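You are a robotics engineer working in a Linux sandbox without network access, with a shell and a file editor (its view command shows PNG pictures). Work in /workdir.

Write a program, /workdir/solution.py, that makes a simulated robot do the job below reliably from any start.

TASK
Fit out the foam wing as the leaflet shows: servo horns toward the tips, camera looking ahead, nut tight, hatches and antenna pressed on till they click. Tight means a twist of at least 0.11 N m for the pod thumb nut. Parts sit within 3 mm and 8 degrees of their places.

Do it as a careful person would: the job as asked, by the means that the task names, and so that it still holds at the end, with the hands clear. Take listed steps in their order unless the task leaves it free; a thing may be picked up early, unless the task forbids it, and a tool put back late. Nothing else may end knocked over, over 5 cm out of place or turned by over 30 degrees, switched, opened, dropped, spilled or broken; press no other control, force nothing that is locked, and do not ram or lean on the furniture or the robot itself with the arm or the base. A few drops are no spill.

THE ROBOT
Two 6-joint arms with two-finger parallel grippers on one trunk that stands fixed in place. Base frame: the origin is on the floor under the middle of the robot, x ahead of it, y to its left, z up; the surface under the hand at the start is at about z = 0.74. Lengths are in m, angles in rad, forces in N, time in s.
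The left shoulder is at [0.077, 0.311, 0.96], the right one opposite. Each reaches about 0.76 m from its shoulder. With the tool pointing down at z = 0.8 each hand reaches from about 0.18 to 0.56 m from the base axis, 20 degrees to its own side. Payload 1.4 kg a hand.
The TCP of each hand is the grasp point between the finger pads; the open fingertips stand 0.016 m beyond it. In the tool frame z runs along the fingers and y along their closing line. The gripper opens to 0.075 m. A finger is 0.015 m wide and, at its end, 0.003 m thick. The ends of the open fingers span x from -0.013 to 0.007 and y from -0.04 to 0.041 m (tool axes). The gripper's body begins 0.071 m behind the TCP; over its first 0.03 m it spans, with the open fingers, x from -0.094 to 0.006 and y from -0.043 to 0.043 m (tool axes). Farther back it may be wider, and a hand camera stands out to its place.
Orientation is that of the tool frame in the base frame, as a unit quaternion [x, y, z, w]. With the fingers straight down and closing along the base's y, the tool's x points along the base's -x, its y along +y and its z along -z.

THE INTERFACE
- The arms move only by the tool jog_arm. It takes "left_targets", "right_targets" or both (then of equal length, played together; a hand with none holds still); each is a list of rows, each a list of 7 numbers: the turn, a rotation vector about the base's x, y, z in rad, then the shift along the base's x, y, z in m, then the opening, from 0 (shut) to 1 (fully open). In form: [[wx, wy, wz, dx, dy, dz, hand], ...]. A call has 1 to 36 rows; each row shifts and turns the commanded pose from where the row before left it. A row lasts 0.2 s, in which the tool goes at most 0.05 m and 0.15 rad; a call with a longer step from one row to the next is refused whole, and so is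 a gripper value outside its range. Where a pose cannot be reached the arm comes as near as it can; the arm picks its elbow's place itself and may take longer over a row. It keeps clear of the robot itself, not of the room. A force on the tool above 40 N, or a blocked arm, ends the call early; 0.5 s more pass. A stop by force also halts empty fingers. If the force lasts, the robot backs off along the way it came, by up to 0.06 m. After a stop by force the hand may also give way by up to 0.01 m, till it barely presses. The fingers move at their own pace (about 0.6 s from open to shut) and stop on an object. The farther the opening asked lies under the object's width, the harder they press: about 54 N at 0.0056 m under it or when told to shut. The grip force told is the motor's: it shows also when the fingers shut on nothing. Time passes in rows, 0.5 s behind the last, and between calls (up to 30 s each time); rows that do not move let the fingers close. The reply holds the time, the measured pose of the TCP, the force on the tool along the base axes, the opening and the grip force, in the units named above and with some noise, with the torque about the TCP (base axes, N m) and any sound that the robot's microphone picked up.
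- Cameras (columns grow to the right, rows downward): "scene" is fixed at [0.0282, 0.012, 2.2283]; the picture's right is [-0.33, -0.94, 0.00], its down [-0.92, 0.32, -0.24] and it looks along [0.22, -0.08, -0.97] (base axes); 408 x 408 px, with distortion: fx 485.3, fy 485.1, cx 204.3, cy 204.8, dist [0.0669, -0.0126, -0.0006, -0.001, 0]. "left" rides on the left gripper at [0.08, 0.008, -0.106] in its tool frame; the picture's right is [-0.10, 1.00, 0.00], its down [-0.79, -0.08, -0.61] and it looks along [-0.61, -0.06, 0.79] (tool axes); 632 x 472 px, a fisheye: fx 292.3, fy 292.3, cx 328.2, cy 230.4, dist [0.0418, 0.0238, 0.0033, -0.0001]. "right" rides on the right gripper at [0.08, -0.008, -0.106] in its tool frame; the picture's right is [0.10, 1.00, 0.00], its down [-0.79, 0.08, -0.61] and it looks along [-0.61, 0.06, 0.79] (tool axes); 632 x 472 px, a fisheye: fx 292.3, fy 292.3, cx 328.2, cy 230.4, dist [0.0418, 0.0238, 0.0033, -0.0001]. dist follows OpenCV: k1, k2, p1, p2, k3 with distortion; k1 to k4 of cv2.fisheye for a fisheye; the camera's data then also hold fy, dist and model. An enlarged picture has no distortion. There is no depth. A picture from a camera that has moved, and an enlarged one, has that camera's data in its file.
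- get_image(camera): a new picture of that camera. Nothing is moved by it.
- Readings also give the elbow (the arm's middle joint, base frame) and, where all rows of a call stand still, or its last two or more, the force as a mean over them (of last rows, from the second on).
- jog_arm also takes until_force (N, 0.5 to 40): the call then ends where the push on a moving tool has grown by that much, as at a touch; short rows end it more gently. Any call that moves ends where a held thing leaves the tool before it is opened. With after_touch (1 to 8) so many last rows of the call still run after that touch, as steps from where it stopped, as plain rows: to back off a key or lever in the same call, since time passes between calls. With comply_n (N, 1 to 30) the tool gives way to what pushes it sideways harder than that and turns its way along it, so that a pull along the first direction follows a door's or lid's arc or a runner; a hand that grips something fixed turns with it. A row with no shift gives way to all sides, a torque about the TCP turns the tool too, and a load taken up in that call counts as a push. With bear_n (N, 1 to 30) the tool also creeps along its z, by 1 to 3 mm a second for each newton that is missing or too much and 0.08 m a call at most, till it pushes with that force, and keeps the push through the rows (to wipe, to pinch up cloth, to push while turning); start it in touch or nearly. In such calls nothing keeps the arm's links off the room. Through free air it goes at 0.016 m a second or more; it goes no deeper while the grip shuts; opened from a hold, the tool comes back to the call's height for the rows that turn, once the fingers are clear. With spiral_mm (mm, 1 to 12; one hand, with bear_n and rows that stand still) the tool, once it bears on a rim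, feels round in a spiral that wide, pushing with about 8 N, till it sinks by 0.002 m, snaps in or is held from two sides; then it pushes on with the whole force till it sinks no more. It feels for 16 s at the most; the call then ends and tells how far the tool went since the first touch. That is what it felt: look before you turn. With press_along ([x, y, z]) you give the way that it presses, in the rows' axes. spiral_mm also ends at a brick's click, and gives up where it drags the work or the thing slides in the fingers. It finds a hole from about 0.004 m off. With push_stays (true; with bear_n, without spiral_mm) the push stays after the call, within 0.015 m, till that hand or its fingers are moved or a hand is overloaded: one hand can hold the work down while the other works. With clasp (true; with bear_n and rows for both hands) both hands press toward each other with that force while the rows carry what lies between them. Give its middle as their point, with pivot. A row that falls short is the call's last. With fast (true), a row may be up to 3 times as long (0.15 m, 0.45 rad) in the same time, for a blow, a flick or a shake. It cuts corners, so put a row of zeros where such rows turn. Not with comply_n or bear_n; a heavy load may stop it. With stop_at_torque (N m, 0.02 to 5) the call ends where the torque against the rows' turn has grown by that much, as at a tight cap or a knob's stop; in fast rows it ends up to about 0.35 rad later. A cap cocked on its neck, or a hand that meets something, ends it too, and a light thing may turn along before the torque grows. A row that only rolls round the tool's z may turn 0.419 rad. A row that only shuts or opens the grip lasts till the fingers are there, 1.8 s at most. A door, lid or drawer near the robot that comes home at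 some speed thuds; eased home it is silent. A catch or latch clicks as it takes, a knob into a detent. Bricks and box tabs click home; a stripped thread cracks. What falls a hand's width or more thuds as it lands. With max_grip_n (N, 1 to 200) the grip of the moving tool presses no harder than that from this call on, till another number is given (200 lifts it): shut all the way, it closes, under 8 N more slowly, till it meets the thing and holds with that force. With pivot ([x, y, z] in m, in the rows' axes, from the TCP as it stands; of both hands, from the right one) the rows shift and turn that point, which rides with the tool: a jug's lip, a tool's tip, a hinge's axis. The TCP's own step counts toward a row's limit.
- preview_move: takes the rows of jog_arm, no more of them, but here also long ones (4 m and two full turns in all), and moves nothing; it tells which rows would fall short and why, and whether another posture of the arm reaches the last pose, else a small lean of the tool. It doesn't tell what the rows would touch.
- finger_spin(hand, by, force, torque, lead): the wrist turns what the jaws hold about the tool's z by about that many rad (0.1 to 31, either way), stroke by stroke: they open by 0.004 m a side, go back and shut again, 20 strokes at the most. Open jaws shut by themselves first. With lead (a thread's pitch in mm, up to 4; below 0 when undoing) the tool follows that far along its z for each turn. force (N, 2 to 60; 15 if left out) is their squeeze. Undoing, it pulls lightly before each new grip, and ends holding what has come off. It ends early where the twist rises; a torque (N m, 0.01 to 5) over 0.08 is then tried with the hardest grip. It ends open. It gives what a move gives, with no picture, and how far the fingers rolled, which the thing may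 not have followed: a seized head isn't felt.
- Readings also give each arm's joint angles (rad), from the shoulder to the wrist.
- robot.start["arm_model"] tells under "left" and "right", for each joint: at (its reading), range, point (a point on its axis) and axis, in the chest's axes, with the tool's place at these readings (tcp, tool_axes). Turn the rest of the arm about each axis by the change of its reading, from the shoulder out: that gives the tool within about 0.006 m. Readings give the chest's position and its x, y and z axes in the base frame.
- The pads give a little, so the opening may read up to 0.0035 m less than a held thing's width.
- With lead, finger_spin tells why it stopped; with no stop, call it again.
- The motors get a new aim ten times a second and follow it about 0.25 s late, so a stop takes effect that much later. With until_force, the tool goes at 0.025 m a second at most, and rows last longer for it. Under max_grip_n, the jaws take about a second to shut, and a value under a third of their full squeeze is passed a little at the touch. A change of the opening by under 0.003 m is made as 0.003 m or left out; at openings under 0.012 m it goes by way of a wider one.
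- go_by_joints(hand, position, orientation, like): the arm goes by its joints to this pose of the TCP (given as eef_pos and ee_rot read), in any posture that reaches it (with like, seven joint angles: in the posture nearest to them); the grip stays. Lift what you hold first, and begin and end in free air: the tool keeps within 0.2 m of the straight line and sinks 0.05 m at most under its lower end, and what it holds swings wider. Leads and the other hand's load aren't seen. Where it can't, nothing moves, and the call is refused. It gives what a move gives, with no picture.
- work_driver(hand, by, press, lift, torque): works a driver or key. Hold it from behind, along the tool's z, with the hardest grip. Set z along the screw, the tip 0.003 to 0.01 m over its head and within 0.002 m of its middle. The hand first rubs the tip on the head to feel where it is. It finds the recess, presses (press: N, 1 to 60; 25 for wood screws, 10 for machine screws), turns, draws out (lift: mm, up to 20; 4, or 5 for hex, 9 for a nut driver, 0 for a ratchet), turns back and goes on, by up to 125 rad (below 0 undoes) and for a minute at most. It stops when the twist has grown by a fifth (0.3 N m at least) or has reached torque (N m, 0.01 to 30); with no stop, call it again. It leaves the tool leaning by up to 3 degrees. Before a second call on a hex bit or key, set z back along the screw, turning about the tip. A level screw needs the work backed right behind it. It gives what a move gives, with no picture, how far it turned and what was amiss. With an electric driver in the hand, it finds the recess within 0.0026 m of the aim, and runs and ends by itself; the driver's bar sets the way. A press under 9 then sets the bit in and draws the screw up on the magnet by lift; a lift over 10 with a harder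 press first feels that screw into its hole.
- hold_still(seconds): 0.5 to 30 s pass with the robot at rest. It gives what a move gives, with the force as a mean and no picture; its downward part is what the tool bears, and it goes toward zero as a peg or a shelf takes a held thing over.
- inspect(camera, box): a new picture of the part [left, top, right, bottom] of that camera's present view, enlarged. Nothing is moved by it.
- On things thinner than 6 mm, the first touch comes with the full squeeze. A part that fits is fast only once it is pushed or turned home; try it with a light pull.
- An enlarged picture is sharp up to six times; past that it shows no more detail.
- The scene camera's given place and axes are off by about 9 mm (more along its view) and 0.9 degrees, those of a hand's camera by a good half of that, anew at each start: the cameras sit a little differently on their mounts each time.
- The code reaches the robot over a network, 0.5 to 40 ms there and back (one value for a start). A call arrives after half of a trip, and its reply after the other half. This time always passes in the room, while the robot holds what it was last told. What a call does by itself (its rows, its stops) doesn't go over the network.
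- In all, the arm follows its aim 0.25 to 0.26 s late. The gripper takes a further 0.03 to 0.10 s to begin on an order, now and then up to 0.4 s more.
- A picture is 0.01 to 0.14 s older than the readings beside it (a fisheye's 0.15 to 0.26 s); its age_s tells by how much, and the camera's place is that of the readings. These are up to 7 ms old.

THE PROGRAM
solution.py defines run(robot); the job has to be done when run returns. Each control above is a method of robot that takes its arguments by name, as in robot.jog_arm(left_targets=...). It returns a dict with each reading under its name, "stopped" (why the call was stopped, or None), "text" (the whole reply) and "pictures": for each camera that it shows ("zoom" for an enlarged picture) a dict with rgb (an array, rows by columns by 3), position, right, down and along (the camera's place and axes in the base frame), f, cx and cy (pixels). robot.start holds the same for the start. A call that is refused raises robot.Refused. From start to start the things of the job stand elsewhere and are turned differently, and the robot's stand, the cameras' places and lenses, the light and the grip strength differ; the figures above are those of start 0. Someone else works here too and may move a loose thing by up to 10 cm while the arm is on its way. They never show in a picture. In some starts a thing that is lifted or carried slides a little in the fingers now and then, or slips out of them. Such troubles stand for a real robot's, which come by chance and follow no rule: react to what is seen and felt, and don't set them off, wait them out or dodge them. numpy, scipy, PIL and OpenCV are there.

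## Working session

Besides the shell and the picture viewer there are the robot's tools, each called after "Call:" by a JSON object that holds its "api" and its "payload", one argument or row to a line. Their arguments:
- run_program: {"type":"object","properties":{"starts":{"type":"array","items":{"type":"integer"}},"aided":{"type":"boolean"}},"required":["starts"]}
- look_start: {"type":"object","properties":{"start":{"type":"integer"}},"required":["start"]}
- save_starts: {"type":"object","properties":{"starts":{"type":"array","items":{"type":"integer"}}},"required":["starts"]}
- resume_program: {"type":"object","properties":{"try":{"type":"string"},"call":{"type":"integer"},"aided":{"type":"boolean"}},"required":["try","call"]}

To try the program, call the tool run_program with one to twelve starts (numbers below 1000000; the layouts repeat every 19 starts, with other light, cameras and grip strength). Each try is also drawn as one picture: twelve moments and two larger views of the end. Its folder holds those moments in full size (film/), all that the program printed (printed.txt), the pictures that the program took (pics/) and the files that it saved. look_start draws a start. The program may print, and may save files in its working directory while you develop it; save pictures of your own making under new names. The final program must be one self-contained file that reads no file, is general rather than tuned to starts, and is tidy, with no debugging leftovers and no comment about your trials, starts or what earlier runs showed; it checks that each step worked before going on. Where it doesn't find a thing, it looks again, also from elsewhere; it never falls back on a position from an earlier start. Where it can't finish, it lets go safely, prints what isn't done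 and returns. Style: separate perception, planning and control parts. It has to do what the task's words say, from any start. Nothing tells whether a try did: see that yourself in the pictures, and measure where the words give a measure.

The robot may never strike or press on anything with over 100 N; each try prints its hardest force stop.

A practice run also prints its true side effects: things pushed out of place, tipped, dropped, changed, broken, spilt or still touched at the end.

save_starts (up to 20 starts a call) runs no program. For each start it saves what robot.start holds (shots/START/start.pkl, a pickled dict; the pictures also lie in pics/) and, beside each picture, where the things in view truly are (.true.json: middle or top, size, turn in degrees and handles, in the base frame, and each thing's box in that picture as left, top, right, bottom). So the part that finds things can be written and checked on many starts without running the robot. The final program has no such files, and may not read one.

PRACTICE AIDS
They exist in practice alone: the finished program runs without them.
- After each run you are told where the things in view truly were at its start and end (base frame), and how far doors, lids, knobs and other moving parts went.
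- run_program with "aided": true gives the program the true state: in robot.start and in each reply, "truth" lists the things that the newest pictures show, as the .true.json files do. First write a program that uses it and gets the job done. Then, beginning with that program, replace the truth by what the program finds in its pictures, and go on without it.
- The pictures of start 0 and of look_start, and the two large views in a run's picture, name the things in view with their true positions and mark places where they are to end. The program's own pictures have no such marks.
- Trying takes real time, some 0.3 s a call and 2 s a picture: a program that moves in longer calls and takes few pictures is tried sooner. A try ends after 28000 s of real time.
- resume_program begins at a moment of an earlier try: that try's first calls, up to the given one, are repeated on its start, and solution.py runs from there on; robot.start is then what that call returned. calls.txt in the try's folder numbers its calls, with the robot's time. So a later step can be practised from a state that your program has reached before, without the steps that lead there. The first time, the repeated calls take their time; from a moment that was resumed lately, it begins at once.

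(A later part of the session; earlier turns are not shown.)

```bash
cd /workdir; ls; wc -l src/*.py
```

```text
__pycache__
brief.sh
build.py
dev_sol.sh
e1.py
ed.py
env.sh
exp1.py
fingercal.pkl
h.txt
kin0.pkl
kin1.pkl
lib
mont.py
partcal0.pkl
partcal1.pkl
partcal2.pkl
partcal3.pkl
partcal4.pkl
pics
runs
shots
show.py
show2.py
slip0.pkl
slip1.pkl
solution.py
src
start0
t1.py
t10.py
t2.py
t3.py
t4.py
t5.py
t6.py
t7.py
t8.py
t9.py
v
wing_sfm.pkl
wing_sfm2.pkl
wing_sfm3.pkl
wing_sfm4.pkl
wingcal.pkl
   101 src/a_base.py
   160 src/b_shapes.py
   349 src/c_catalogue.py
   204 src/d_fit.py
   273 src/e_search.py
   130 src/f_calibration.py
   335 src/g_scene.py
   159 src/h_arm.py
   432 src/i_plan.py
   178 src/j_arm.py
   506 src/k_job.py
  2827 total
```

```bash
cd /workdir; cat src/k_job.py
```

```text
# ======================================================================================
# Control: the job
# ======================================================================================


SNAP_FORCES = (27, 31, 34)      # N
TIGHT = 0.15                    # N m
UPRIGHT = 10 * DEG


def sits_well(part):
    return standing_out(part, part.kind.shape.corners).max() < 2.3 and np.linalg.norm(misfit(part.kind, part.seat, part.frame)[:2]) < 2


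def focus_on(kind, frame, border=12):
    return apply(frame, kind.shape.middle), kind.shape.extent + border


class Job:
    def __init__(self, rig):
        self.rig, self.arms, self.scene, self.planner = rig, rig.arms, rig.scene, rig.planner
        self.done = []      # the seats that are finished

    # ---- finding things

    def survey(self):
        """Calibrates both hands and finds the wing, the leaflet, the trays and the parts."""
        self.arms["right"].park()
        for arm in self.arms.values():
            arm.other.park()
            self.calibrate(arm)
            self.survey_tray(arm)

    def calibrate(self, arm):
        scene, calibration, hand = self.scene, self.rig.calibration, arm.hand
        for y, swing in ((60, 10), (20, 10), (160, -10), (160, 35)):
            arm.travel(shift(290, SIDE[hand] * y, 960) @ turn(Z, -SIDE[hand] * swing * DEG) @ DOWNWARD)
            shots = arm.shoot((apply(arm.tool, (-10, 0, 0)), 55))
            calibration.mounts[hand], support = fit_mount([Picture(shot) for shot in shots], scene.nominal_mounts[hand], round(arm.width))
            view = scene.observe(hand, shots, arm.width, [])
            if support > 0.5 and (scene.wing_seen or scene.find_anew(view, "wing")):
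                scene.balance[hand] = foam_balance(view, scene.wing)
                if scene.leaflet is None:
                    scene.leaflet, _ = search_leaflet(view, scene.wing)
                return
        raise Trouble(f"the {hand} camera does not find the wing")

    def survey_tray(self, arm):
        scene, name, used = self.scene, TRAYS[arm.hand].name, []
        centre = apply(scene.wing, (0, SIDE[arm.hand] * 340, 0))
        for _ in range(3):
            view = arm.look_at(centre, 310, [(centre + 75 * way * X, 110) for way in (-1, 1)], used)
            used.append(unit(centre - view.camera[:3, 3]))
            if name in self.rig.calibration.known or scene.find_anew(view, name, SIDE[arm.hand]):
                centre = self.rig.calibration.place(name)[:3, 3]
                parts = [part for part in scene.parts if part.kind.tray == arm.hand]
                scene.search(view, parts, centre)
                if all(part.score > LIKELY for part in parts):
                    return

    def look_around(self, point, distance, radius, used):
        """A new view of a point, by the hand that has it best in reach."""
        arm = min(self.arms.values(), key=lambda arm: np.linalg.norm(point - self.rig.calibration.kinematics[arm.hand].base))
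        arm.other.park()
        view = arm.look_at(point, distance, [(point, radius)], used)
        if view is None:
            raise Trouble("there is no place to look from")
        used.append(unit(point - view.camera[:3, 3]))
        return view

    def find(self, part):
        """Looks for a part: near where it was last, then over its tray, then over the whole table."""
        scene, tray = self.scene, self.rig.calibration.place(TRAYS[part.kind.tray].name)[:3, 3]
        places = [(np.r_[part.lost_at[:2], TABLE], 230)] * 2 if part.lost_at is not None else []
        places += [(tray, 290)] * 2 + [(apply(scene.wing, (x, y, 0)), 300) for x in (-40, 130) for y in (130, -130, 380, -380)]
        used = []
        for number, (point, distance) in enumerate(places):
            used = used if number and np.allclose(point, places[number - 1][0]) else []
            scene.search(self.look_around(point, distance, 0.45 * distance, used), [part], point)
            if part.score > (SURE if number < 2 else LIKELY):
                return
        if not part.lies:
            raise Trouble(f"the {part.name} is not to be found")

    def find_lettering(self, part):
        """Looks at a part from other sides until it is known which way up it lies."""
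        used = [-Z]
        for _ in range(4):
            if not part.oriented:
                point, radius = focus_on(part.kind, self.scene.where(part))
                self.scene.locate(self.look_around(point, 170, radius, used), part)
        part.oriented = True

    def find_wing(self):
        used = []
        for _ in range(3):
            view = self.look_around(self.scene.wing[:3, 3], 340, 150, used)
            if self.scene.wing_seen or self.scene.find_anew(view, "wing"):
                return
        raise Trouble("the wing is not to be found")

    # ---- taking a part

    def choose(self, seat):
        """The part for a seat and its next carry."""
        parts = [part for part in self.scene.parts if part.name == seat.kind and part.seat not in self.done]
        for part in parts:
            if not any(other.lies for other in parts):
                self.find(part)
        plans = []
        for part in sorted((part for part in parts if part.lies), key=lambda part: part.seat is None):
            if all(carry.cost > 2 for carry, _ in plans):
                plans.append((self.planner.plan(part, seat), part))
        carry, part = min(plans, key=lambda pair: pair[0].cost)
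        if not carry.take:
            raise Trouble(f"there is no way to bring the {seat.kind} to its place")
        return part, carry

    def approach(self, part, hold):
        """Looks at a part from close by.  Gives the hold as it is to be, or None if it needs a new plan."""
        arm, scene = self.arms[hold.hand], self.scene
        arm.other.park()
        arm.opening = hold.opening + 6 * (part.name == "fin" and part.seat is not None)
        arm.travel(shift(*35 * way_out(hold.tool)) @ hold.tool @ shift(0, 0, -20))
        view = arm.look(focus_on(part.kind, hold.frame, 20))
        if not (scene.check_seat(view, part) if part.seat else scene.locate(view, part)):
            scene.lose(part, hold.frame[:3, 3])
            scene.search(view, [part], part.lost_at)
            return None
        if part.seat and part.name == "fin" and sits_well(part):
            part.frame = shift(0, 0, misfit(part.kind, part.seat, part.frame)[2]) @ part.seat.frame      # a grip rights it
        scene.review(view, part)
        if not part.oriented:
            self.find_lettering(part)
            return None
        return self.planner.still_fits(part, hold)

    def reach_around(self, arm, tool, name):
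        """Lowers the open fingers around a thing."""
        for height, stride in ((16, 20), (6, 6), (0, 4)):
            arm.move(shift(*height * way_out(tool)) @ tool, stride=stride)
        arm.settle(tool, 1.2, 3)
        if gap(arm.tool, tool)[0] > 4:
            raise Trouble(f"the fingers did not get around the {name}")

    def take(self, part, hold):
        arm = self.arms[hold.hand]
        self.reach_around(arm, hold.tool, part.name)
        arm.set_opening(0)
        if not -4 < arm.width - hold.width < 2:
            part.score = 0.0
            raise Trouble(f"the fingers did not close on the {part.name}")
        planned = inv(hold.symmetry @ hold.grasp)
        part.taken_from = None if part.seat else hold.frame
        part.bearer = hold.hand
        part.frame = part.gripped = slipped(planned, slip_between(planned, inv(arm.tool) @ hold.frame))
        seat, part.seat, part.clicked, part.score, arm.grip_width = part.seat, None, False, 0.75, hold.width
        if seat:
            self.draw_out(arm, part, seat, hold)
        arm.rise(45)

    def draw_out(self, arm, part, seat, hold):
        """Lifts a part out of its seat, or leaves it there if the wing comes along."""
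        tool, calibration = arm.tool, self.rig.calibration
        before = calibration.state.copy(), calibration.covariance.copy()
        arm.rise(seat.rim + 14)
        self.look_at_load(arm, part)
        if not self.scene.wing_seen or self.misfit(arm, part, seat)[2] < seat.rim:
            calibration.state, calibration.covariance = before
            calibration.loosen("wing", 6, 3)
            arm.move(shift(0, 0, 2) @ tool, stride=5)
            self.let_go(arm, part, hold)
            part.bearer, part.frame, part.seat = "wing", seat.frame @ nearest_symmetry(part.kind, seat.frame, part.frame), seat
            raise Trouble(f"the {part.name} sticks in the wing")

    # ---- leaving a part

    def look_at_load(self, arm, part):
        return arm.look(focus_on(part.kind, arm.tool @ part.frame))

    def let_go(self, arm, part, hold):
        self.scene.lay(part, hold.frame @ hold.symmetry)
        arm.set_opening(hold.opening)
        arm.rise(45, way_out(arm.tool))

    def set_down(self, part, frame=None):
        """Sets a held part down on the table, in the given pose if it can be."""
        arm = self.arms[part.bearer]
        hold = None if frame is None else self.planner.leaving(part, arm.grip_width, frame, self.planner.obstacles())[1]
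        for _ in range(3):
            hold = hold or self.planner.put_aside(part, arm.grip_width)
            if hold is None:
                raise Trouble(f"there is no way to set the {part.name} down")
            arm.travel(shift(0, 0, 30) @ hold.tool)
            self.look_at_load(arm, part)
            if hold := self.planner.leaving(part, arm.grip_width, hold.frame, self.planner.obstacles())[1]:
                arm.move(shift(0, 0, 10) @ hold.tool, stride=10)
                arm.move(shift(0, 0, 2) @ hold.tool, stride=4)
                arm.move(shift(0, 0, -1.5) @ hold.tool, stride=2)
                self.let_go(arm, part, hold)
                return
        raise Trouble(f"the {part.name} keeps slipping")

    def hold_for(self, part, seat):
        arm = self.arms[part.bearer]
        _, hold = self.planner.leaving(part, arm.grip_width, self.scene.wing @ seat.frame, self.planner.obstacles(), seat)
        if hold is None:
            raise Trouble(f"the {part.name} cannot be put in as it is held")
        return hold

    def misfit(self, arm, part, seat):
        return misfit(part.kind, seat, inv(self.scene.wing) @ arm.tool @ part.frame)

    def steer(self, arm, part, seat, aim, lean=(0, 0, 0), rows=2):
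        """Moves a held part toward a point (x, y, z) off its seat, leaning by a rotation vector."""
        at, wing = self.misfit(arm, part, seat), pose(rotation=self.scene.wing[:3, :3])
        righting = (lean - at[3:]) * (np.abs(lean - at[3:]) * part.kind.shape.extent > 0.25) * (1, 1, part.kind.turns < 8)
        foot = apply(self.scene.wing @ shift(*at[:3]) @ seat.frame, (0, 0, 0))
        goal = shift(*foot) @ wing @ from_step(np.r_[aim - at[:3], righting]) @ inv(wing) @ shift(*-foot) @ arm.tool
        arm.move(goal, stride=max(gap(goal, arm.tool)[0] / (rows - 0.1), 0.1))
        return self.misfit(arm, part, seat)

    def line_up(self, arm, part, seat, corner):
        """Brings a held part to the mouth of its seat."""
        for number, (aim, lean) in enumerate(way_in(seat, corner)):
            at = self.steer(arm, part, seat, aim, lean, 4 if number in (0, 3) else 3)
            if number == 0 or number == 1 and seat.fit not in ("pocket", "slot"):
                self.look_at_load(arm, part)
        return at

    def lower_in(self, arm, part, seat, at, corner, depth):
        """Lowers a held part from the mouth of its seat to a height over it; tells whether it is caught."""
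        aside = at[:2] + 0.5 * corner if seat.fit in ("pocket", "slot") else np.zeros(2)
        at = self.steer(arm, part, seat, np.r_[aside, max(seat.rim - 3, depth - 1)], rows=4)
        at = self.steer(arm, part, seat, np.r_[at[:2], depth - 1], rows=3)
        if at[2] > depth + 1 and seat.fit in ("pocket", "slot"):
            at = self.steer(arm, part, seat, np.r_[at[:2] - corner, depth - 1])
        return at[2] < seat.caught - 1.5

    def snap_on(self, arm, part, seat, feeling):
        """Presses a held part home, if need be after feeling for its clips; tells whether it went on."""
        self.steer(arm, part, seat, np.r_[0, 0, seat.rim - 2], rows=3)
        part.clicked = feeling and arm.feel_in(SNAP_FORCES[0]) or arm.press_down(SNAP_FORCES[0])
        self.rig.calibration.loosen("wing", 2, 0.6)
        if part.clicked:
            return True
        self.look_at_load(arm, part)
        at = self.misfit(arm, part, seat)
        return at[2] < seat.caught - 1.5 and np.linalg.norm(at[:2]) < 2

    def screw_on(self, arm, part, seat):
        """Sets the nut on the stud and gives it a first turn; tells whether it has stayed on."""
        self.steer(arm, part, seat, np.r_[0, 0, seat.caught - 1], rows=3)
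        arm.move(*arm.rolls(1)[:36], bear_n=3)
        self.rig.calibration.loosen("wing", 4, 3)
        self.look_at_load(arm, part)
        at = self.misfit(arm, part, seat)
        return np.linalg.norm(at[:2]) < 2 and abs(at[2] - seat.caught) < 2.2

    def hover(self, arm, part, seat):
        """Brings a held part over its seat and measures where it is."""
        hold = self.hold_for(part, seat)
        goal = shift(0, 0, seat.rim + 22 - hold.short) @ hold.tool
        arm.travel(arm.rolls(-1, goal)[:18][-1] if seat.fit == "thread" else goal)
        view = self.look_at_load(arm, part)
        return self.scene.wing_seen or self.scene.find_anew(view, "wing")

    def insert(self, part, seat):
        """Brings a held part into its seat until it is caught there, and lets it go."""
        arm = self.arms[part.bearer]
        for attempt, corner in enumerate(np.array([(1, 1), (-1, -1), (1, 1), (1, -1), (-1, 1)])):
            seen = self.hover(arm, part, seat)
            if not seen:
                self.find_wing()
                self.hover(arm, part, seat)
            if not seen or attempt > (0 if part.kind.thin else 1):
                self.watch_from_side(arm, part)
            hold = self.hold_for(part, seat)
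            at = self.line_up(arm, part, seat, corner)
            if seat.fit == "thread":
                caught = self.screw_on(arm, part, seat)
            elif seat.fit == "click" and arm.tool[2, 2] < -math.cos(UPRIGHT):
                caught = self.snap_on(arm, part, seat, attempt > 1)
            else:
                caught = self.lower_in(arm, part, seat, at, corner, max(hold.short - 3, 0))
            self.rig.calibration.loosen("wing", 1.8, 0.5)
            if caught:
                self.let_go(arm, part, hold)
                part.bearer, part.frame, part.seat, part.askew = "wing", seat.frame @ hold.symmetry, seat, False
                return
            arm.rise(20)
        raise Trouble(f"the {part.name} does not go in")

    def watch_from_side(self, arm, part):
        """Has the other hand's camera measure how a part is held."""
        tool, used = arm.tool, []
        point, radius = focus_on(part.kind, tool @ part.frame)
        across = tool[:3, 1] * np.sign(tool[:3, 1] @ (point - self.rig.calibration.kinematics[arm.other.hand].base))
        for _ in range(2):
            view = arm.other.look_at(point, 280, [(point, radius)], used, unit(across - 0.6 * Z))
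            if view is None or self.scene.wing_seen and self.scene.watch_load(view, part, arm.tool):
                break
            used.append(unit(point - view.camera[:3, 3]))
        arm.other.park()

    # ---- making sure of a part in its seat

    def examine(self, part, afresh=False):
        """Measures how a part lies in its seat, from where a hand is or else from other places."""
        scene, used = self.scene, []
        point, radius = focus_on(part.kind, scene.where(part))
        arm = min(self.arms.values(), key=lambda arm: np.linalg.norm(arm.tool[:3, 3] - point))
        if np.linalg.norm(arm.tool[:3, 3] - point) < 130:
            used.append(unit(point - apply(arm.tool, self.rig.calibration.mounts[arm.hand][:3, 3])))
            if not afresh:
                view = arm.look((point, radius))
                if scene.wing_seen and scene.check_seat(view, part):
                    return
        for _ in range(2):
            view = self.look_around(point, 200, radius, used)
            if (scene.wing_seen or scene.find_anew(view, "wing")) and scene.check_seat(view, part):
                return
        scene.lose(part, point)
        raise Trouble(f"the {part.name} is not in its place")

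    def press(self, part, force):
        """Presses with shut fingers on a part in its seat, where it stands out the most."""
        knob = part.kind.knobs[standing_out(part, part.kind.knobs).argmax()]
        hand, tool = self.planner.touch(apply(self.scene.where(part), knob))
        if hand is None:
            raise Trouble(f"there is no way to press on the {part.name}")
        arm = self.arms[hand]
        arm.other.park()
        arm.opening = 0
        arm.travel(shift(0, 0, 25) @ tool)
        before = self.scene.wing
        arm.look(focus_on(part.kind, self.scene.where(part)))
        self.touch_down(arm, self.scene.wing @ inv(before) @ tool)
        part.clicked |= arm.press_down(force)
        self.rig.calibration.loosen("wing", 1.5, 0.4)
        arm.rise(45)
        arm.set_opening(45)

    def touch_down(self, arm, tool):
        for height in (8, 3, -1):
            arm.move(shift(0, 0, height) @ tool, stride=5)

    def secure(self, part, seat):
        """Checks a part that has been let go, and presses it if need be; tells whether it is home."""
        for attempt in range(3):
            self.examine(part)
            if not sits_well(part) and not part.clicked:
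                self.examine(part, afresh=True)
            if part.clicked or sits_well(part) and seat.fit != "click":
                return True
            if attempt == 2 or np.linalg.norm(misfit(part.kind, seat, part.frame)[:2]) > 2.5:
                break
            self.press(part, SNAP_FORCES[attempt + 1] if seat.fit == "click" else 5)
        part.askew = not sits_well(part)
        return not part.askew

    # ---- the nut

    def steady_wing(self, arm, stroke):
        """Has a hand hold the wing, clear of the other hand's stroke."""
        kinematics = self.rig.calibration.kinematics[arm.other.hand]
        middle = stroke[len(stroke) // 4:len(stroke) - len(stroke) // 4:4]
        tool = self.planner.steadying(arm.hand, sum((arm_obstacles(kinematics, other, NUT_OPENING) for other in middle), []))
        if tool is None:
            raise Trouble("there is no way to hold the wing")
        arm.opening, before = SOCKET_OPENING, self.scene.wing
        arm.travel(shift(0, 0, 35) @ tool)
        arm.look()
        self.reach_around(arm, self.scene.wing @ inv(before) @ tool, "wing")
        arm.set_opening(0)
        if arm.width < 6:
            raise Trouble("the fingers did not close on the wing")

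    def nut_height(self, arm, part):
        self.rig.calibration.loosen("wing", 2, 1)
        view = arm.look(focus_on(part.kind, self.scene.where(part), 16))
        if not (self.scene.wing_seen and self.scene.check_seat(view, part)):
            raise Trouble("the nut does not show on the stud")
        return misfit(part.kind, part.seat, part.frame)[2]

    def tighten(self, part, seat):
        """Runs the nut down the stud stroke by stroke until it is tight, while the other hand holds the wing."""
        self.examine(part)
        heights = [misfit(part.kind, seat, part.frame)[2]]
        hand = max(HANDS, key=lambda hand: min(len(self.planner.stroke(hand, heights[0])), 32) - (hand == "left"))
        arm = self.arms[hand]
        arm.other.park()
        arm.opening = NUT_OPENING
        stroke = self.planner.stroke(hand, heights[0])
        arm.travel(shift(0, 0, 20) @ stroke[len(stroke) // 2])
        self.steady_wing(arm.other, stroke)
        arm.move(*shift(0, 0, 10) @ self.planner.stroke(hand, heights[0], arm.other.as_obstacles())[:len(stroke) // 2][::-1])
        for _ in range(40):
            heights.append(self.nut_height(arm, part))
            stroke = self.planner.stroke(hand, heights[-1], arm.other.as_obstacles())
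            arm.move(stroke[0], stride=4)
            arm.set_opening(0)
            if abs(arm.width - part.kind.shape.high[0] * 2) > 3.5:
                raise Trouble("the fingers did not close on the nut")
            tight = self.turn_nut(arm, stroke, heights)
            arm.set_opening(NUT_OPENING)
            if tight:
                break
            arm.move(*shift(0, 0, 8) @ arm.rolls(-1)[:len(stroke)], swing=0.35, stride=8, fast=True)
        arm.other.set_opening(SOCKET_OPENING)
        arm.rise(45)
        arm.other.rise(45)
        return tight

    def turn_nut(self, arm, stroke, heights):
        """One stroke with the nut in the grip; tells whether it has come tight."""
        stroke = arm.rolls(1)[:len(stroke)]
        stalled = len(heights) > 3 and heights[-3] - heights[-1] < 0.2
        if heights[-1] > 1.0:
            arm.move(*stroke, stop_at_torque=2 * TIGHT, **{"bear_n": 3} if stalled else {"swing": 0.25, "fast": True})
            return False
        for _ in range(2):
            if "torque" not in (arm.move(*stroke, swing=0.05, stop_at_torque=TIGHT) or ""):
                return False
            stroke = arm.rolls(1)[:6]
        return True

    # ---- the wing

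    def place_wing(self):
        """Slides the wing to where all its seats are in reach, unless it lies there."""
        if (goal := self.planner.wing_goal()) is None or not (hold := self.planner.wing_carry(goal).take):
            return
        arm, calibration = self.arms[hold.hand], self.rig.calibration
        arm.other.park()
        arm.opening = FULL_OPENING
        arm.travel(shift(0, 0, 45) @ hold.tool)
        view = arm.look()
        if not (self.scene.wing_seen or self.scene.find_anew(view, "wing")):
            self.find_wing()
            raise Trouble("the wing is not where it was")
        self.reach_around(arm, self.scene.wing @ hold.grasp, "wing")
        arm.set_opening(0)
        held = inv(arm.tool) @ self.scene.wing
        arm.move(goal @ inv(held), stride=10, swing=0.04)
        calibration.put("wing", arm.tool @ held)
        arm.set_opening(FULL_OPENING)
        arm.rise(45)
        view = arm.look()
        if not (self.scene.wing_seen or self.scene.find_anew(view, "wing")):
            self.find_wing()

    # ---- the order of work

    def carry(self, seat):
        """Takes the part for a seat one carry further."""
        part, carry = self.choose(seat)
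        if hold := self.approach(part, carry.take):
            self.take(part, hold)
            if carry.seat is None:
                self.set_down(part, carry.leave.frame)
            else:
                self.insert(part, carry.seat)

    def advance(self, seat):
        """Takes the work on a seat one step further; tells whether the seat is finished."""
        part = self.scene.occupant(seat)
        if part is None or part.askew:
            self.place_wing()
            self.carry(seat)
            part = self.scene.occupant(seat)
        if part is None or part.askew:
            return False
        return self.tighten(part, seat) if seat.fit == "thread" else self.secure(part, seat)

    def recover(self):
        """Frees both hands and lifts them clear."""
        for arm in self.arms.values():
            part = self.scene.load(arm.hand)
            if not part and arm.opening < arm.width - 1.5:
                arm.set_opening(arm.width + 8)
            if self.planner.hemmed_in(arm.hand, arm.tool, arm.width):
                arm.rise(50)
            if part:
                self.set_down(part)

    def fit(self, seat):
        for _ in range(8):
            try:
                self.recover()
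                if self.advance(seat):
                    self.done.append(seat)
                    return True
            except Trouble as trouble:
                self.note(f"{seat.name}: {trouble}")
        return False

    def note(self, text):
        print(text)


def run(robot):
    job = Job(Rig(robot))
    job.survey()
    for seat in SEATS:
        job.fit(seat)
```

```bash
cd /workdir; cat src/g_scene.py
```

```text
# ======================================================================================
# Perception: what is known of the scene
# ======================================================================================


@dataclass(eq=False)
class Part:
    name: str                   # of its kind
    bearer: str = None          # a hand, or the wing or tray that it lies on or near; None while it is not found
    frame: np.ndarray = None    # its pose in the bearer's frame
    score: float = 0.0          # how well it has been seen where it is
    seat: Seat = None           # where it has been put in
    lost_at: np.ndarray = None  # where it was last known to be
    taken_from: np.ndarray = None   # where it lay before it was picked up
    gripped: np.ndarray = None      # its pose in the tool's frame when it was picked up
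    blank: list = field(default_factory=list)       # the directions of its faces that showed no lettering
    oriented: bool = False      # whether it is known which face has the lettering
    clicked: bool = False       # whether it was heard to click home
    askew: bool = False         # whether it has to be taken out of its seat again

    @property
    def kind(self):
        return KINDS[self.name]

    @property
    def lies(self):
        return self.bearer is not None and self.bearer not in HANDS


def camera_pose(shot):
    left, _, right = np.linalg.svd(np.array([shot["right"], shot["down"], shot["along"]], float).T)
    return pose(np.array(shot["position"]) * 1000, left @ right)


def tool_pose(reply, hand):
    return pose(np.array(reply[f"{hand}_eef_pos"]) * 1000, Rotation.from_quat(reply[f"{hand}_ee_rot"]).as_matrix())


PADS = shift(0, 0, TIP - 4)                     # where the fingers pinch a part
IN_PLANE = np.array([1, 0, 1, 0, 1, 0])         # the ways in which a part can slip between them
SLIPS = [np.array([x, 0, z, 0, angle * DEG, 0]) for x, z in ((0, 0), (0, 5), (-5, 0), (5, 0))
         for angle in (0, -12, 12, -25, 25, -40, 40)]


def slipped(frame, slip):
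    return PADS @ from_step(slip) @ inv(PADS) @ frame


def slip_between(frame, other):
    """The slip that takes a held part nearest to another pose in the tool's frame."""
    return as_step(inv(PADS) @ other @ inv(frame) @ PADS) * IN_PLANE


def held_doubt(frame, slide, swing):
    """The covariance of a held part's pose, to which the pads leave little freedom across them."""
    carry = adjoint(inv(frame) @ PADS)
    return carry @ spread((slide, 0.6, slide), (0.6, swing, 0.6)) @ carry.T


def nearest_symmetry(kind, frame, other):
    """The turn of a part in one pose that brings it nearest to another pose."""
    return min(kind.symmetries, key=lambda symmetry: gap(frame @ symmetry, other)[1])


def misfit(kind, seat, frame):
    """How a part with this pose in the wing lies off its seat, as a step in the wing's axes."""
    home = seat.frame @ nearest_symmetry(kind, seat.frame, frame)
    foot = np.r_[0, 0, 0 if frame[2, 2] > 0 else kind.shape.high[2]]
    return np.r_[apply(frame, foot) - apply(home, foot), rotvec(frame @ inv(home))]


def standing_out(part, points):
    """How far some points of a part in a seat lie over their places."""
    home = part.seat.frame @ nearest_symmetry(part.kind, part.seat.frame, part.frame)
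    return (apply(part.frame, points) - apply(home, points))[:, 2]


def ways_to_sit(kind, seat, home):
    """The (pose, covariance) in which a part may be found in its seat, and then stuck on the way there."""
    low, high = kind.shape.low, kind.shape.high
    if seat.fit == "thread":
        yield from ((shift(0, 0, height) @ home, spread((0.2, 0.2, 3), 0.3)) for height in (0.5, 4))
        return
    yield home, resting_doubt(kind, home, 0.6, 1, 2, 2)
    stuck = [shift(0, 0, share * seat.rim) @ home for share in (0.5, 1)]
    for foot, axis in (((low[0], 0, 0), -Y), ((high[0], 0, 0), Y), ((0, low[1], 0), X), ((0, high[1], 0), -X)):
        angles = np.minimum(np.array([1, 0.5]) * seat.rim / np.abs(np.cross(axis, Z) @ (high - low)), 0.5)
        stuck += [home @ shift(*foot) @ turn(axis, angle) @ shift(*-np.array(foot)) for angle in angles]
    yield from ((frame, resting_doubt(kind, frame, 1.5, 2, 2, 4)) for frame in stuck)


class Scene:
    """Where the wing, the trays, the leaflet and the parts are."""

    def __init__(self, calibration, nominal_mounts):
        self.calibration, self.nominal_mounts = calibration, nominal_mounts
        self.parts = [Part(seat.kind) for seat in SEATS]
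        self.balance = {}
        self.leaflet = None
        self.wing_seen = False      # whether the latest view bore out the wing's place

    @property
    def wing(self):
        return self.calibration.place("wing")

    def where(self, part, wing=None):
        """The pose of a lying part, with the wing where it is or in the given pose."""
        return (wing if wing is not None and part.bearer == "wing" else self.calibration.place(part.bearer)) @ part.frame

    def lay(self, part, frame):
        """Notes that a part lies in this pose."""
        middle = apply(frame, part.kind.shape.middle)
        on_wing = self.floor(middle) > TABLE + TRAY_FLOOR or not self.trays()
        part.bearer = "wing" if on_wing else min(self.trays(), key=lambda pair: gap(pair[1], frame)[0])[0].name
        part.frame = inv(self.calibration.place(part.bearer)) @ frame

    def lose(self, part, point):
        part.bearer, part.seat, part.score, part.lost_at = None, None, 0.0, point

    def load(self, hand):
        return next((part for part in self.parts if part.bearer == hand), None)

    def occupant(self, seat):
        return next((part for part in self.parts if part.seat is seat), None)

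    def lying(self, *left_out, wing=None):
        """The (shape, pose) of the parts that lie about or sit in the wing."""
        return [(part.kind.shape, self.where(part, wing)) for part in self.parts if part.lies and part not in left_out]

    def trays(self):
        return [(tray, self.calibration.place(tray.name)) for tray in TRAYS.values() if tray.name in self.calibration.known]

    def furniture(self, wing=None):
        """The (shape, pose) of all that is not a part."""
        things = [(SHELF, np.eye(4))] + [(tray.body, frame) for tray, frame in self.trays()]
        things += [(WING_BODY, self.wing if wing is None else wing)] if "wing" in self.calibration.known else []
        return things + ([(LEAFLET, self.leaflet)] if self.leaflet is not None else [])

    def floor(self, point):
        """The height of what a part near this point would lie on."""
        for _, frame in self.trays():
            if np.all(np.abs(apply(inv(frame), point)[:2]) < TRAY.high[:2]):
                return TABLE + TRAY_FLOOR
        above = apply(inv(self.wing), (*point[:2], TABLE + 100))
        return TABLE + 100 - min(WING_BODY.entries(above, -Z[None]).min(), 100)

    def blockers(self, point, radius, *left_out):
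        return [(shape, frame, 1) for shape, frame in self.lying(*left_out)
                if np.linalg.norm(apply(frame, shape.middle) - point) < radius + shape.extent]

    def observe(self, hand, shots, opening, others):
        """Makes a view of a hand's pictures and corrects the calibration by the wing and the trays in it.
        `others` are the (shape, pose) of the other arm."""
        read = camera_pose(shots[-1]) @ inv(self.nominal_mounts[hand])
        self.calibration.travel(hand, read)
        camera = self.calibration.camera(hand, read)
        blockers = [(fingers(round(opening)), inv(self.calibration.mounts[hand]), 1)]
        blockers += [(shape, inv(camera) @ frame, 3) for shape, frame in others if (inv(camera) @ frame)[2, 3] > 60]
        view = View([Picture(shot, self.balance.get(hand, (1, 1, 1))) for shot in shots], camera, blockers, hand, read)
        if part := self.load(hand):
            self.follow_load(view, part)
        self.wing_seen = "wing" in self.calibration.known and self.register(view, "wing", WING)
        for tray, frame in self.trays():
            if np.linalg.norm((frame - view.camera)[:2, 3]) < 270:      # from farther off, its rim is too fine
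                self.register(view, tray.name, TRAY)
        return view

    def register(self, view, name, shape):
        """Fits the wing or a tray about where it is thought to be; tells whether it is there."""
        frame = self.calibration.place(name)
        doubt = 4 * self.calibration.doubt(view.hand, view.read, frame, name) + spread(1, 0.3)
        error = math.sqrt(np.trace(doubt[:3, :3]) + np.trace(doubt[3:, 3:]) * 100 ** 2)
        blockers = self.blockers(frame[:3, 3], shape.extent)
        fit = view.fit(shape, frame, doubt, [reach for reach in (12, 6) if reach < 1.5 * error] + [3, 1.5, 1], blockers)
        for offset in ((0, 0, 0), (14, 0, 0), (-14, 0, 0), (0, 14, 0), (0, -14, 0), (0, 0, 12), (0, 0, -12)):
            if fit.seen > 200 and fit.support < 0.64:
                wider = doubt + spread((8, 8, 3), (0.5, 0.5, 3))
                other = view.fit(shape, frame @ shift(*offset), wider, (12, 6, 3, 1.5, 1), blockers, frame)
                fit = other if other.seen > 200 and other.support > fit.support + 0.05 else fit
        if fit.seen < 120 or fit.support < 0.6:
            return False
        self.calibration.learn(view.hand, view.read, name, inv(view.camera) @ fit.frame, fit.information)
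        view.camera = self.calibration.camera(view.hand, view.read)
        return True

    def find_anew(self, view, name, side=0):
        """Searches a view for the wing, or for a tray on one side of it, without regard to where it was."""
        shape = WING if name == "wing" else TRAY
        frame, _ = search_wing(view) if name == "wing" else search_tray(view, self.wing, side)
        fit = view.fit(shape, frame, spread(20, 5), (18, 12, 6, 3, 1.5), self.blockers(frame[:3, 3], shape.extent))
        if fit.seen < 500 or fit.support < 0.6:
            return False
        if name not in self.calibration.known:
            self.calibration.put(name, fit.frame)
        self.calibration.learn(view.hand, view.read, name, inv(view.camera) @ fit.frame, fit.information)
        view.camera = self.calibration.camera(view.hand, view.read)
        self.wing_seen |= name == "wing"
        return True

    def follow_load(self, view, part):
        """Measures how a hand holds its part."""
        mount = self.calibration.mount(view.hand)
        blockers = view.blockers + [(WING_BODY, inv(view.camera) @ self.wing, -1)]

        def fit_from(slip, slide, swing, reaches):
            guess = slipped(part.gripped, slip_between(part.gripped, part.frame) + slip)
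            return fit_shape(view.pictures, part.kind.shape, inv(mount) @ guess, held_doubt(guess, slide, swing), reaches, blockers)

        fit = fit_from(np.zeros(6), *((0.4, 0.7) if part.kind.thin else (1.5, 3)), (2.5, 1.2, 0.7))
        if fit.support < part.score - 0.08 and not part.kind.thin:
            other = max((fit_from(slip, 3, 8, (4, 2.5, 1.2, 0.7)) for slip in SLIPS), key=lambda fit: fit.support)
            fit = other if other.support > fit.support + 0.05 else fit
        part.score = fit.support
        if fit.support > 0.4:
            part.frame = mount @ fit.frame
        view.blockers.append((part.kind.shape, inv(mount) @ part.frame, 1.5))

    def watch_load(self, view, part, tool):
        """Measures from the side how far a thin part in the other hand has slipped; tells whether it showed."""
        view = View(view.pictures, view.camera, [entry for entry in view.blockers if entry[0] is not part.kind.shape])
        blockers = self.blockers(tool[:3, 3], 120) + [(WING_BODY, self.wing, -1)]
        best = Fit(None, None)
        for slip in SLIPS:
            guess = slipped(part.frame, slip)
            fit = view.fit(part.kind.shape, tool @ guess, held_doubt(guess, 3, 6), (5, 3, 1.5, 0.8), blockers)
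            best = fit if fit.support > best.support + 0.03 else best
            if best.support > 0.75:
                break
        if best.support < 0.5:
            return False
        part.frame = slipped(part.frame, slip_between(part.frame, inv(tool) @ best.frame))
        return True

    def locate(self, view, part, slack=16):
        """Finds a lying part anew near where it is thought to be; tells whether it is there."""
        kind, before = part.kind, self.where(part)
        point = apply(before, kind.spot)
        rest = view.behind(self.lying(part, *[other for other in self.parts if not other.seat]))
        score, frame = settle_on_edges(rest, kind, grounded(kind, before, self.floor(point), view.camera[:3, 3]))
        if score < max(CERTAIN, part.score - 0.03) or not part.oriented:
            other = identify(rest, kind, point, self.floor(point), slack, thorough=True)
            score, frame = other if other[0] > score + 0.02 else (score, frame)
        if score < LIKELY:
            return False
        self.take_in(part, score, frame)
        self.read_lettering(view, part)
        return True

    def review(self, view, part):
        """Corrects the poses of the loose parts around a part."""
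        for other in self.parts:
            if other.lies and other is not part and not other.seat and gap(self.where(other), self.where(part))[0] < 130:
                frame, seen = self.where(other), view.behind(self.lying(other))
                if seen.colours(apply(frame, other.kind.shape.corners)[None])[1].mean() > 0.7:
                    score, frame = settle_on_edges(seen, other.kind, frame)
                    if score > SURE:
                        self.lay(other, frame)

    def take_in(self, part, score, frame):
        """Notes a part's pose.  Of the poses that look alike, it keeps the one that it has had, if any."""
        kind = part.kind
        alike = [frame @ a @ b for a in kind.lookalikes for b in kind.symmetries] if part.lies else []
        same = [other for other in alike if max(gap(other, self.where(part)) * np.array([1, 60])) < 15]
        if same:
            frame = min(same, key=lambda other: gap(other, self.where(part))[1])
        else:
            part.blank, part.oriented = [], False
        part.score = score
        self.lay(part, frame)

    def read_lettering(self, view, part):
        """Tells from a close view which of the poses that look alike is the true one, as far as it shows."""
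        if part.oriented or not part.kind.lettering:
            part.oriented = True
            return
        frames = [self.where(part) @ other for other in part.kind.lookalikes]
        view = view.behind(self.lying(part))
        contrasts = [lettering_contrast(view, part.kind, frame) for frame in frames]
        part.blank += [frame[:3, 2] for frame, contrast in zip(frames, contrasts) if contrast is not None and contrast < PRINT]
        printed = [frame for frame, contrast in zip(frames, contrasts) if contrast is not None and contrast >= PRINT]
        left = printed or [frame for frame in frames if all(frame[:3, 2] @ other < 0.8 for other in part.blank)] or frames[:1]
        self.lay(part, max(left, key=lambda frame: frame[2, 2]))
        part.oriented = len(left) == 1

    def check_seat(self, view, part):
        """Measures how a part lies at its seat; tells whether it is there."""
        kind, seat = part.kind, part.seat
        home = self.wing @ seat.frame @ nearest_symmetry(kind, seat.frame, part.frame)
        blockers, best, lead = self.blockers(home[:3, 3], 80, part) + [(WING_BODY, self.wing, -1.0)], None, 0.0
        for number, (guess, doubt) in enumerate(ways_to_sit(kind, seat, home)):
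            fit = view.fit(kind.shape, guess, doubt, (2.5, 1.5, 0.8), blockers)
            if fit.support > lead and fit.seen > 20:
                best, lead = fit, fit.support + (0.03 if number else 0.1)
            if lead > 0.9:
                break
        if best is None or best.support < 0.4 or colour_score(view, kind, best.frame) < 0.1:
            return False
        part.frame, part.score = inv(self.wing) @ best.frame, best.support
        return True

    def search(self, view, parts, around):
        """Looks for parts in a view: in the trays' holders first, then wherever their colours show,
        beginning near the point `around`."""
        for tray, place in self.trays():
            for name, frame in tray.holders:
                part = min((part for part in parts if part.name == name), key=lambda part: part.score, default=None)
                if part and all(gap(other, place @ frame)[0] > 12 for _, other in self.lying()):
                    score, found = settle_on_edges(view, part.kind, place @ frame, self.blockers(place[:3, 3], 200))
                    if gap(found, place @ frame)[0] < 6 and score + 0.15 > max(LIKELY, part.score):
                        self.take_in(part, score + 0.15, found)
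        grid = table_grid(TABLE + 14, 2.0)
        features, shown = top_view(view, TABLE + 14, 2.0)
        shown &= table_outline((features, shown))
        favour = 1 / (1 + (np.linalg.norm(grid[..., :2] - around[:2], axis=-1) / 220) ** 4)
        for part in sorted(parts, key=lambda part: part.kind.colour in ("black", "white", "gold")):
            if part.score > SURE:
                continue
            rest = view.behind(self.lying(part, *[other for other in self.parts if other.score < SURE and not other.seat])
                               + ([(LEAFLET, self.leaflet)] if self.leaflet is not None else []))
            lookalikes = rest.behind(self.lookalikes(part.kind.colour))
            top = features, shown & lookalikes.unblocked(apply(inv(view.camera), grid))
            for spot in colour_spots(top, 2.0, part.kind, favour, 4):
                point = np.r_[spot, TABLE + 14]
                score, frame = identify(rest, part.kind, point, self.floor(point), max(9, 0.2 * part.kind.spot_size[2]))
                if score > max(LIKELY, part.score):
                    self.take_in(part, score, frame)
                if part.score > SURE:
                    break

    def lookalikes(self, colour):
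        """The (shape, pose) of the furniture that shows this colour itself."""
        labels = [(TRAY_LABEL, frame) for _, frame in self.trays()] if colour == "white" else []
        return labels + ([(WING_BODY, self.wing)] if colour in ("white", "black", "orange") else [])
```

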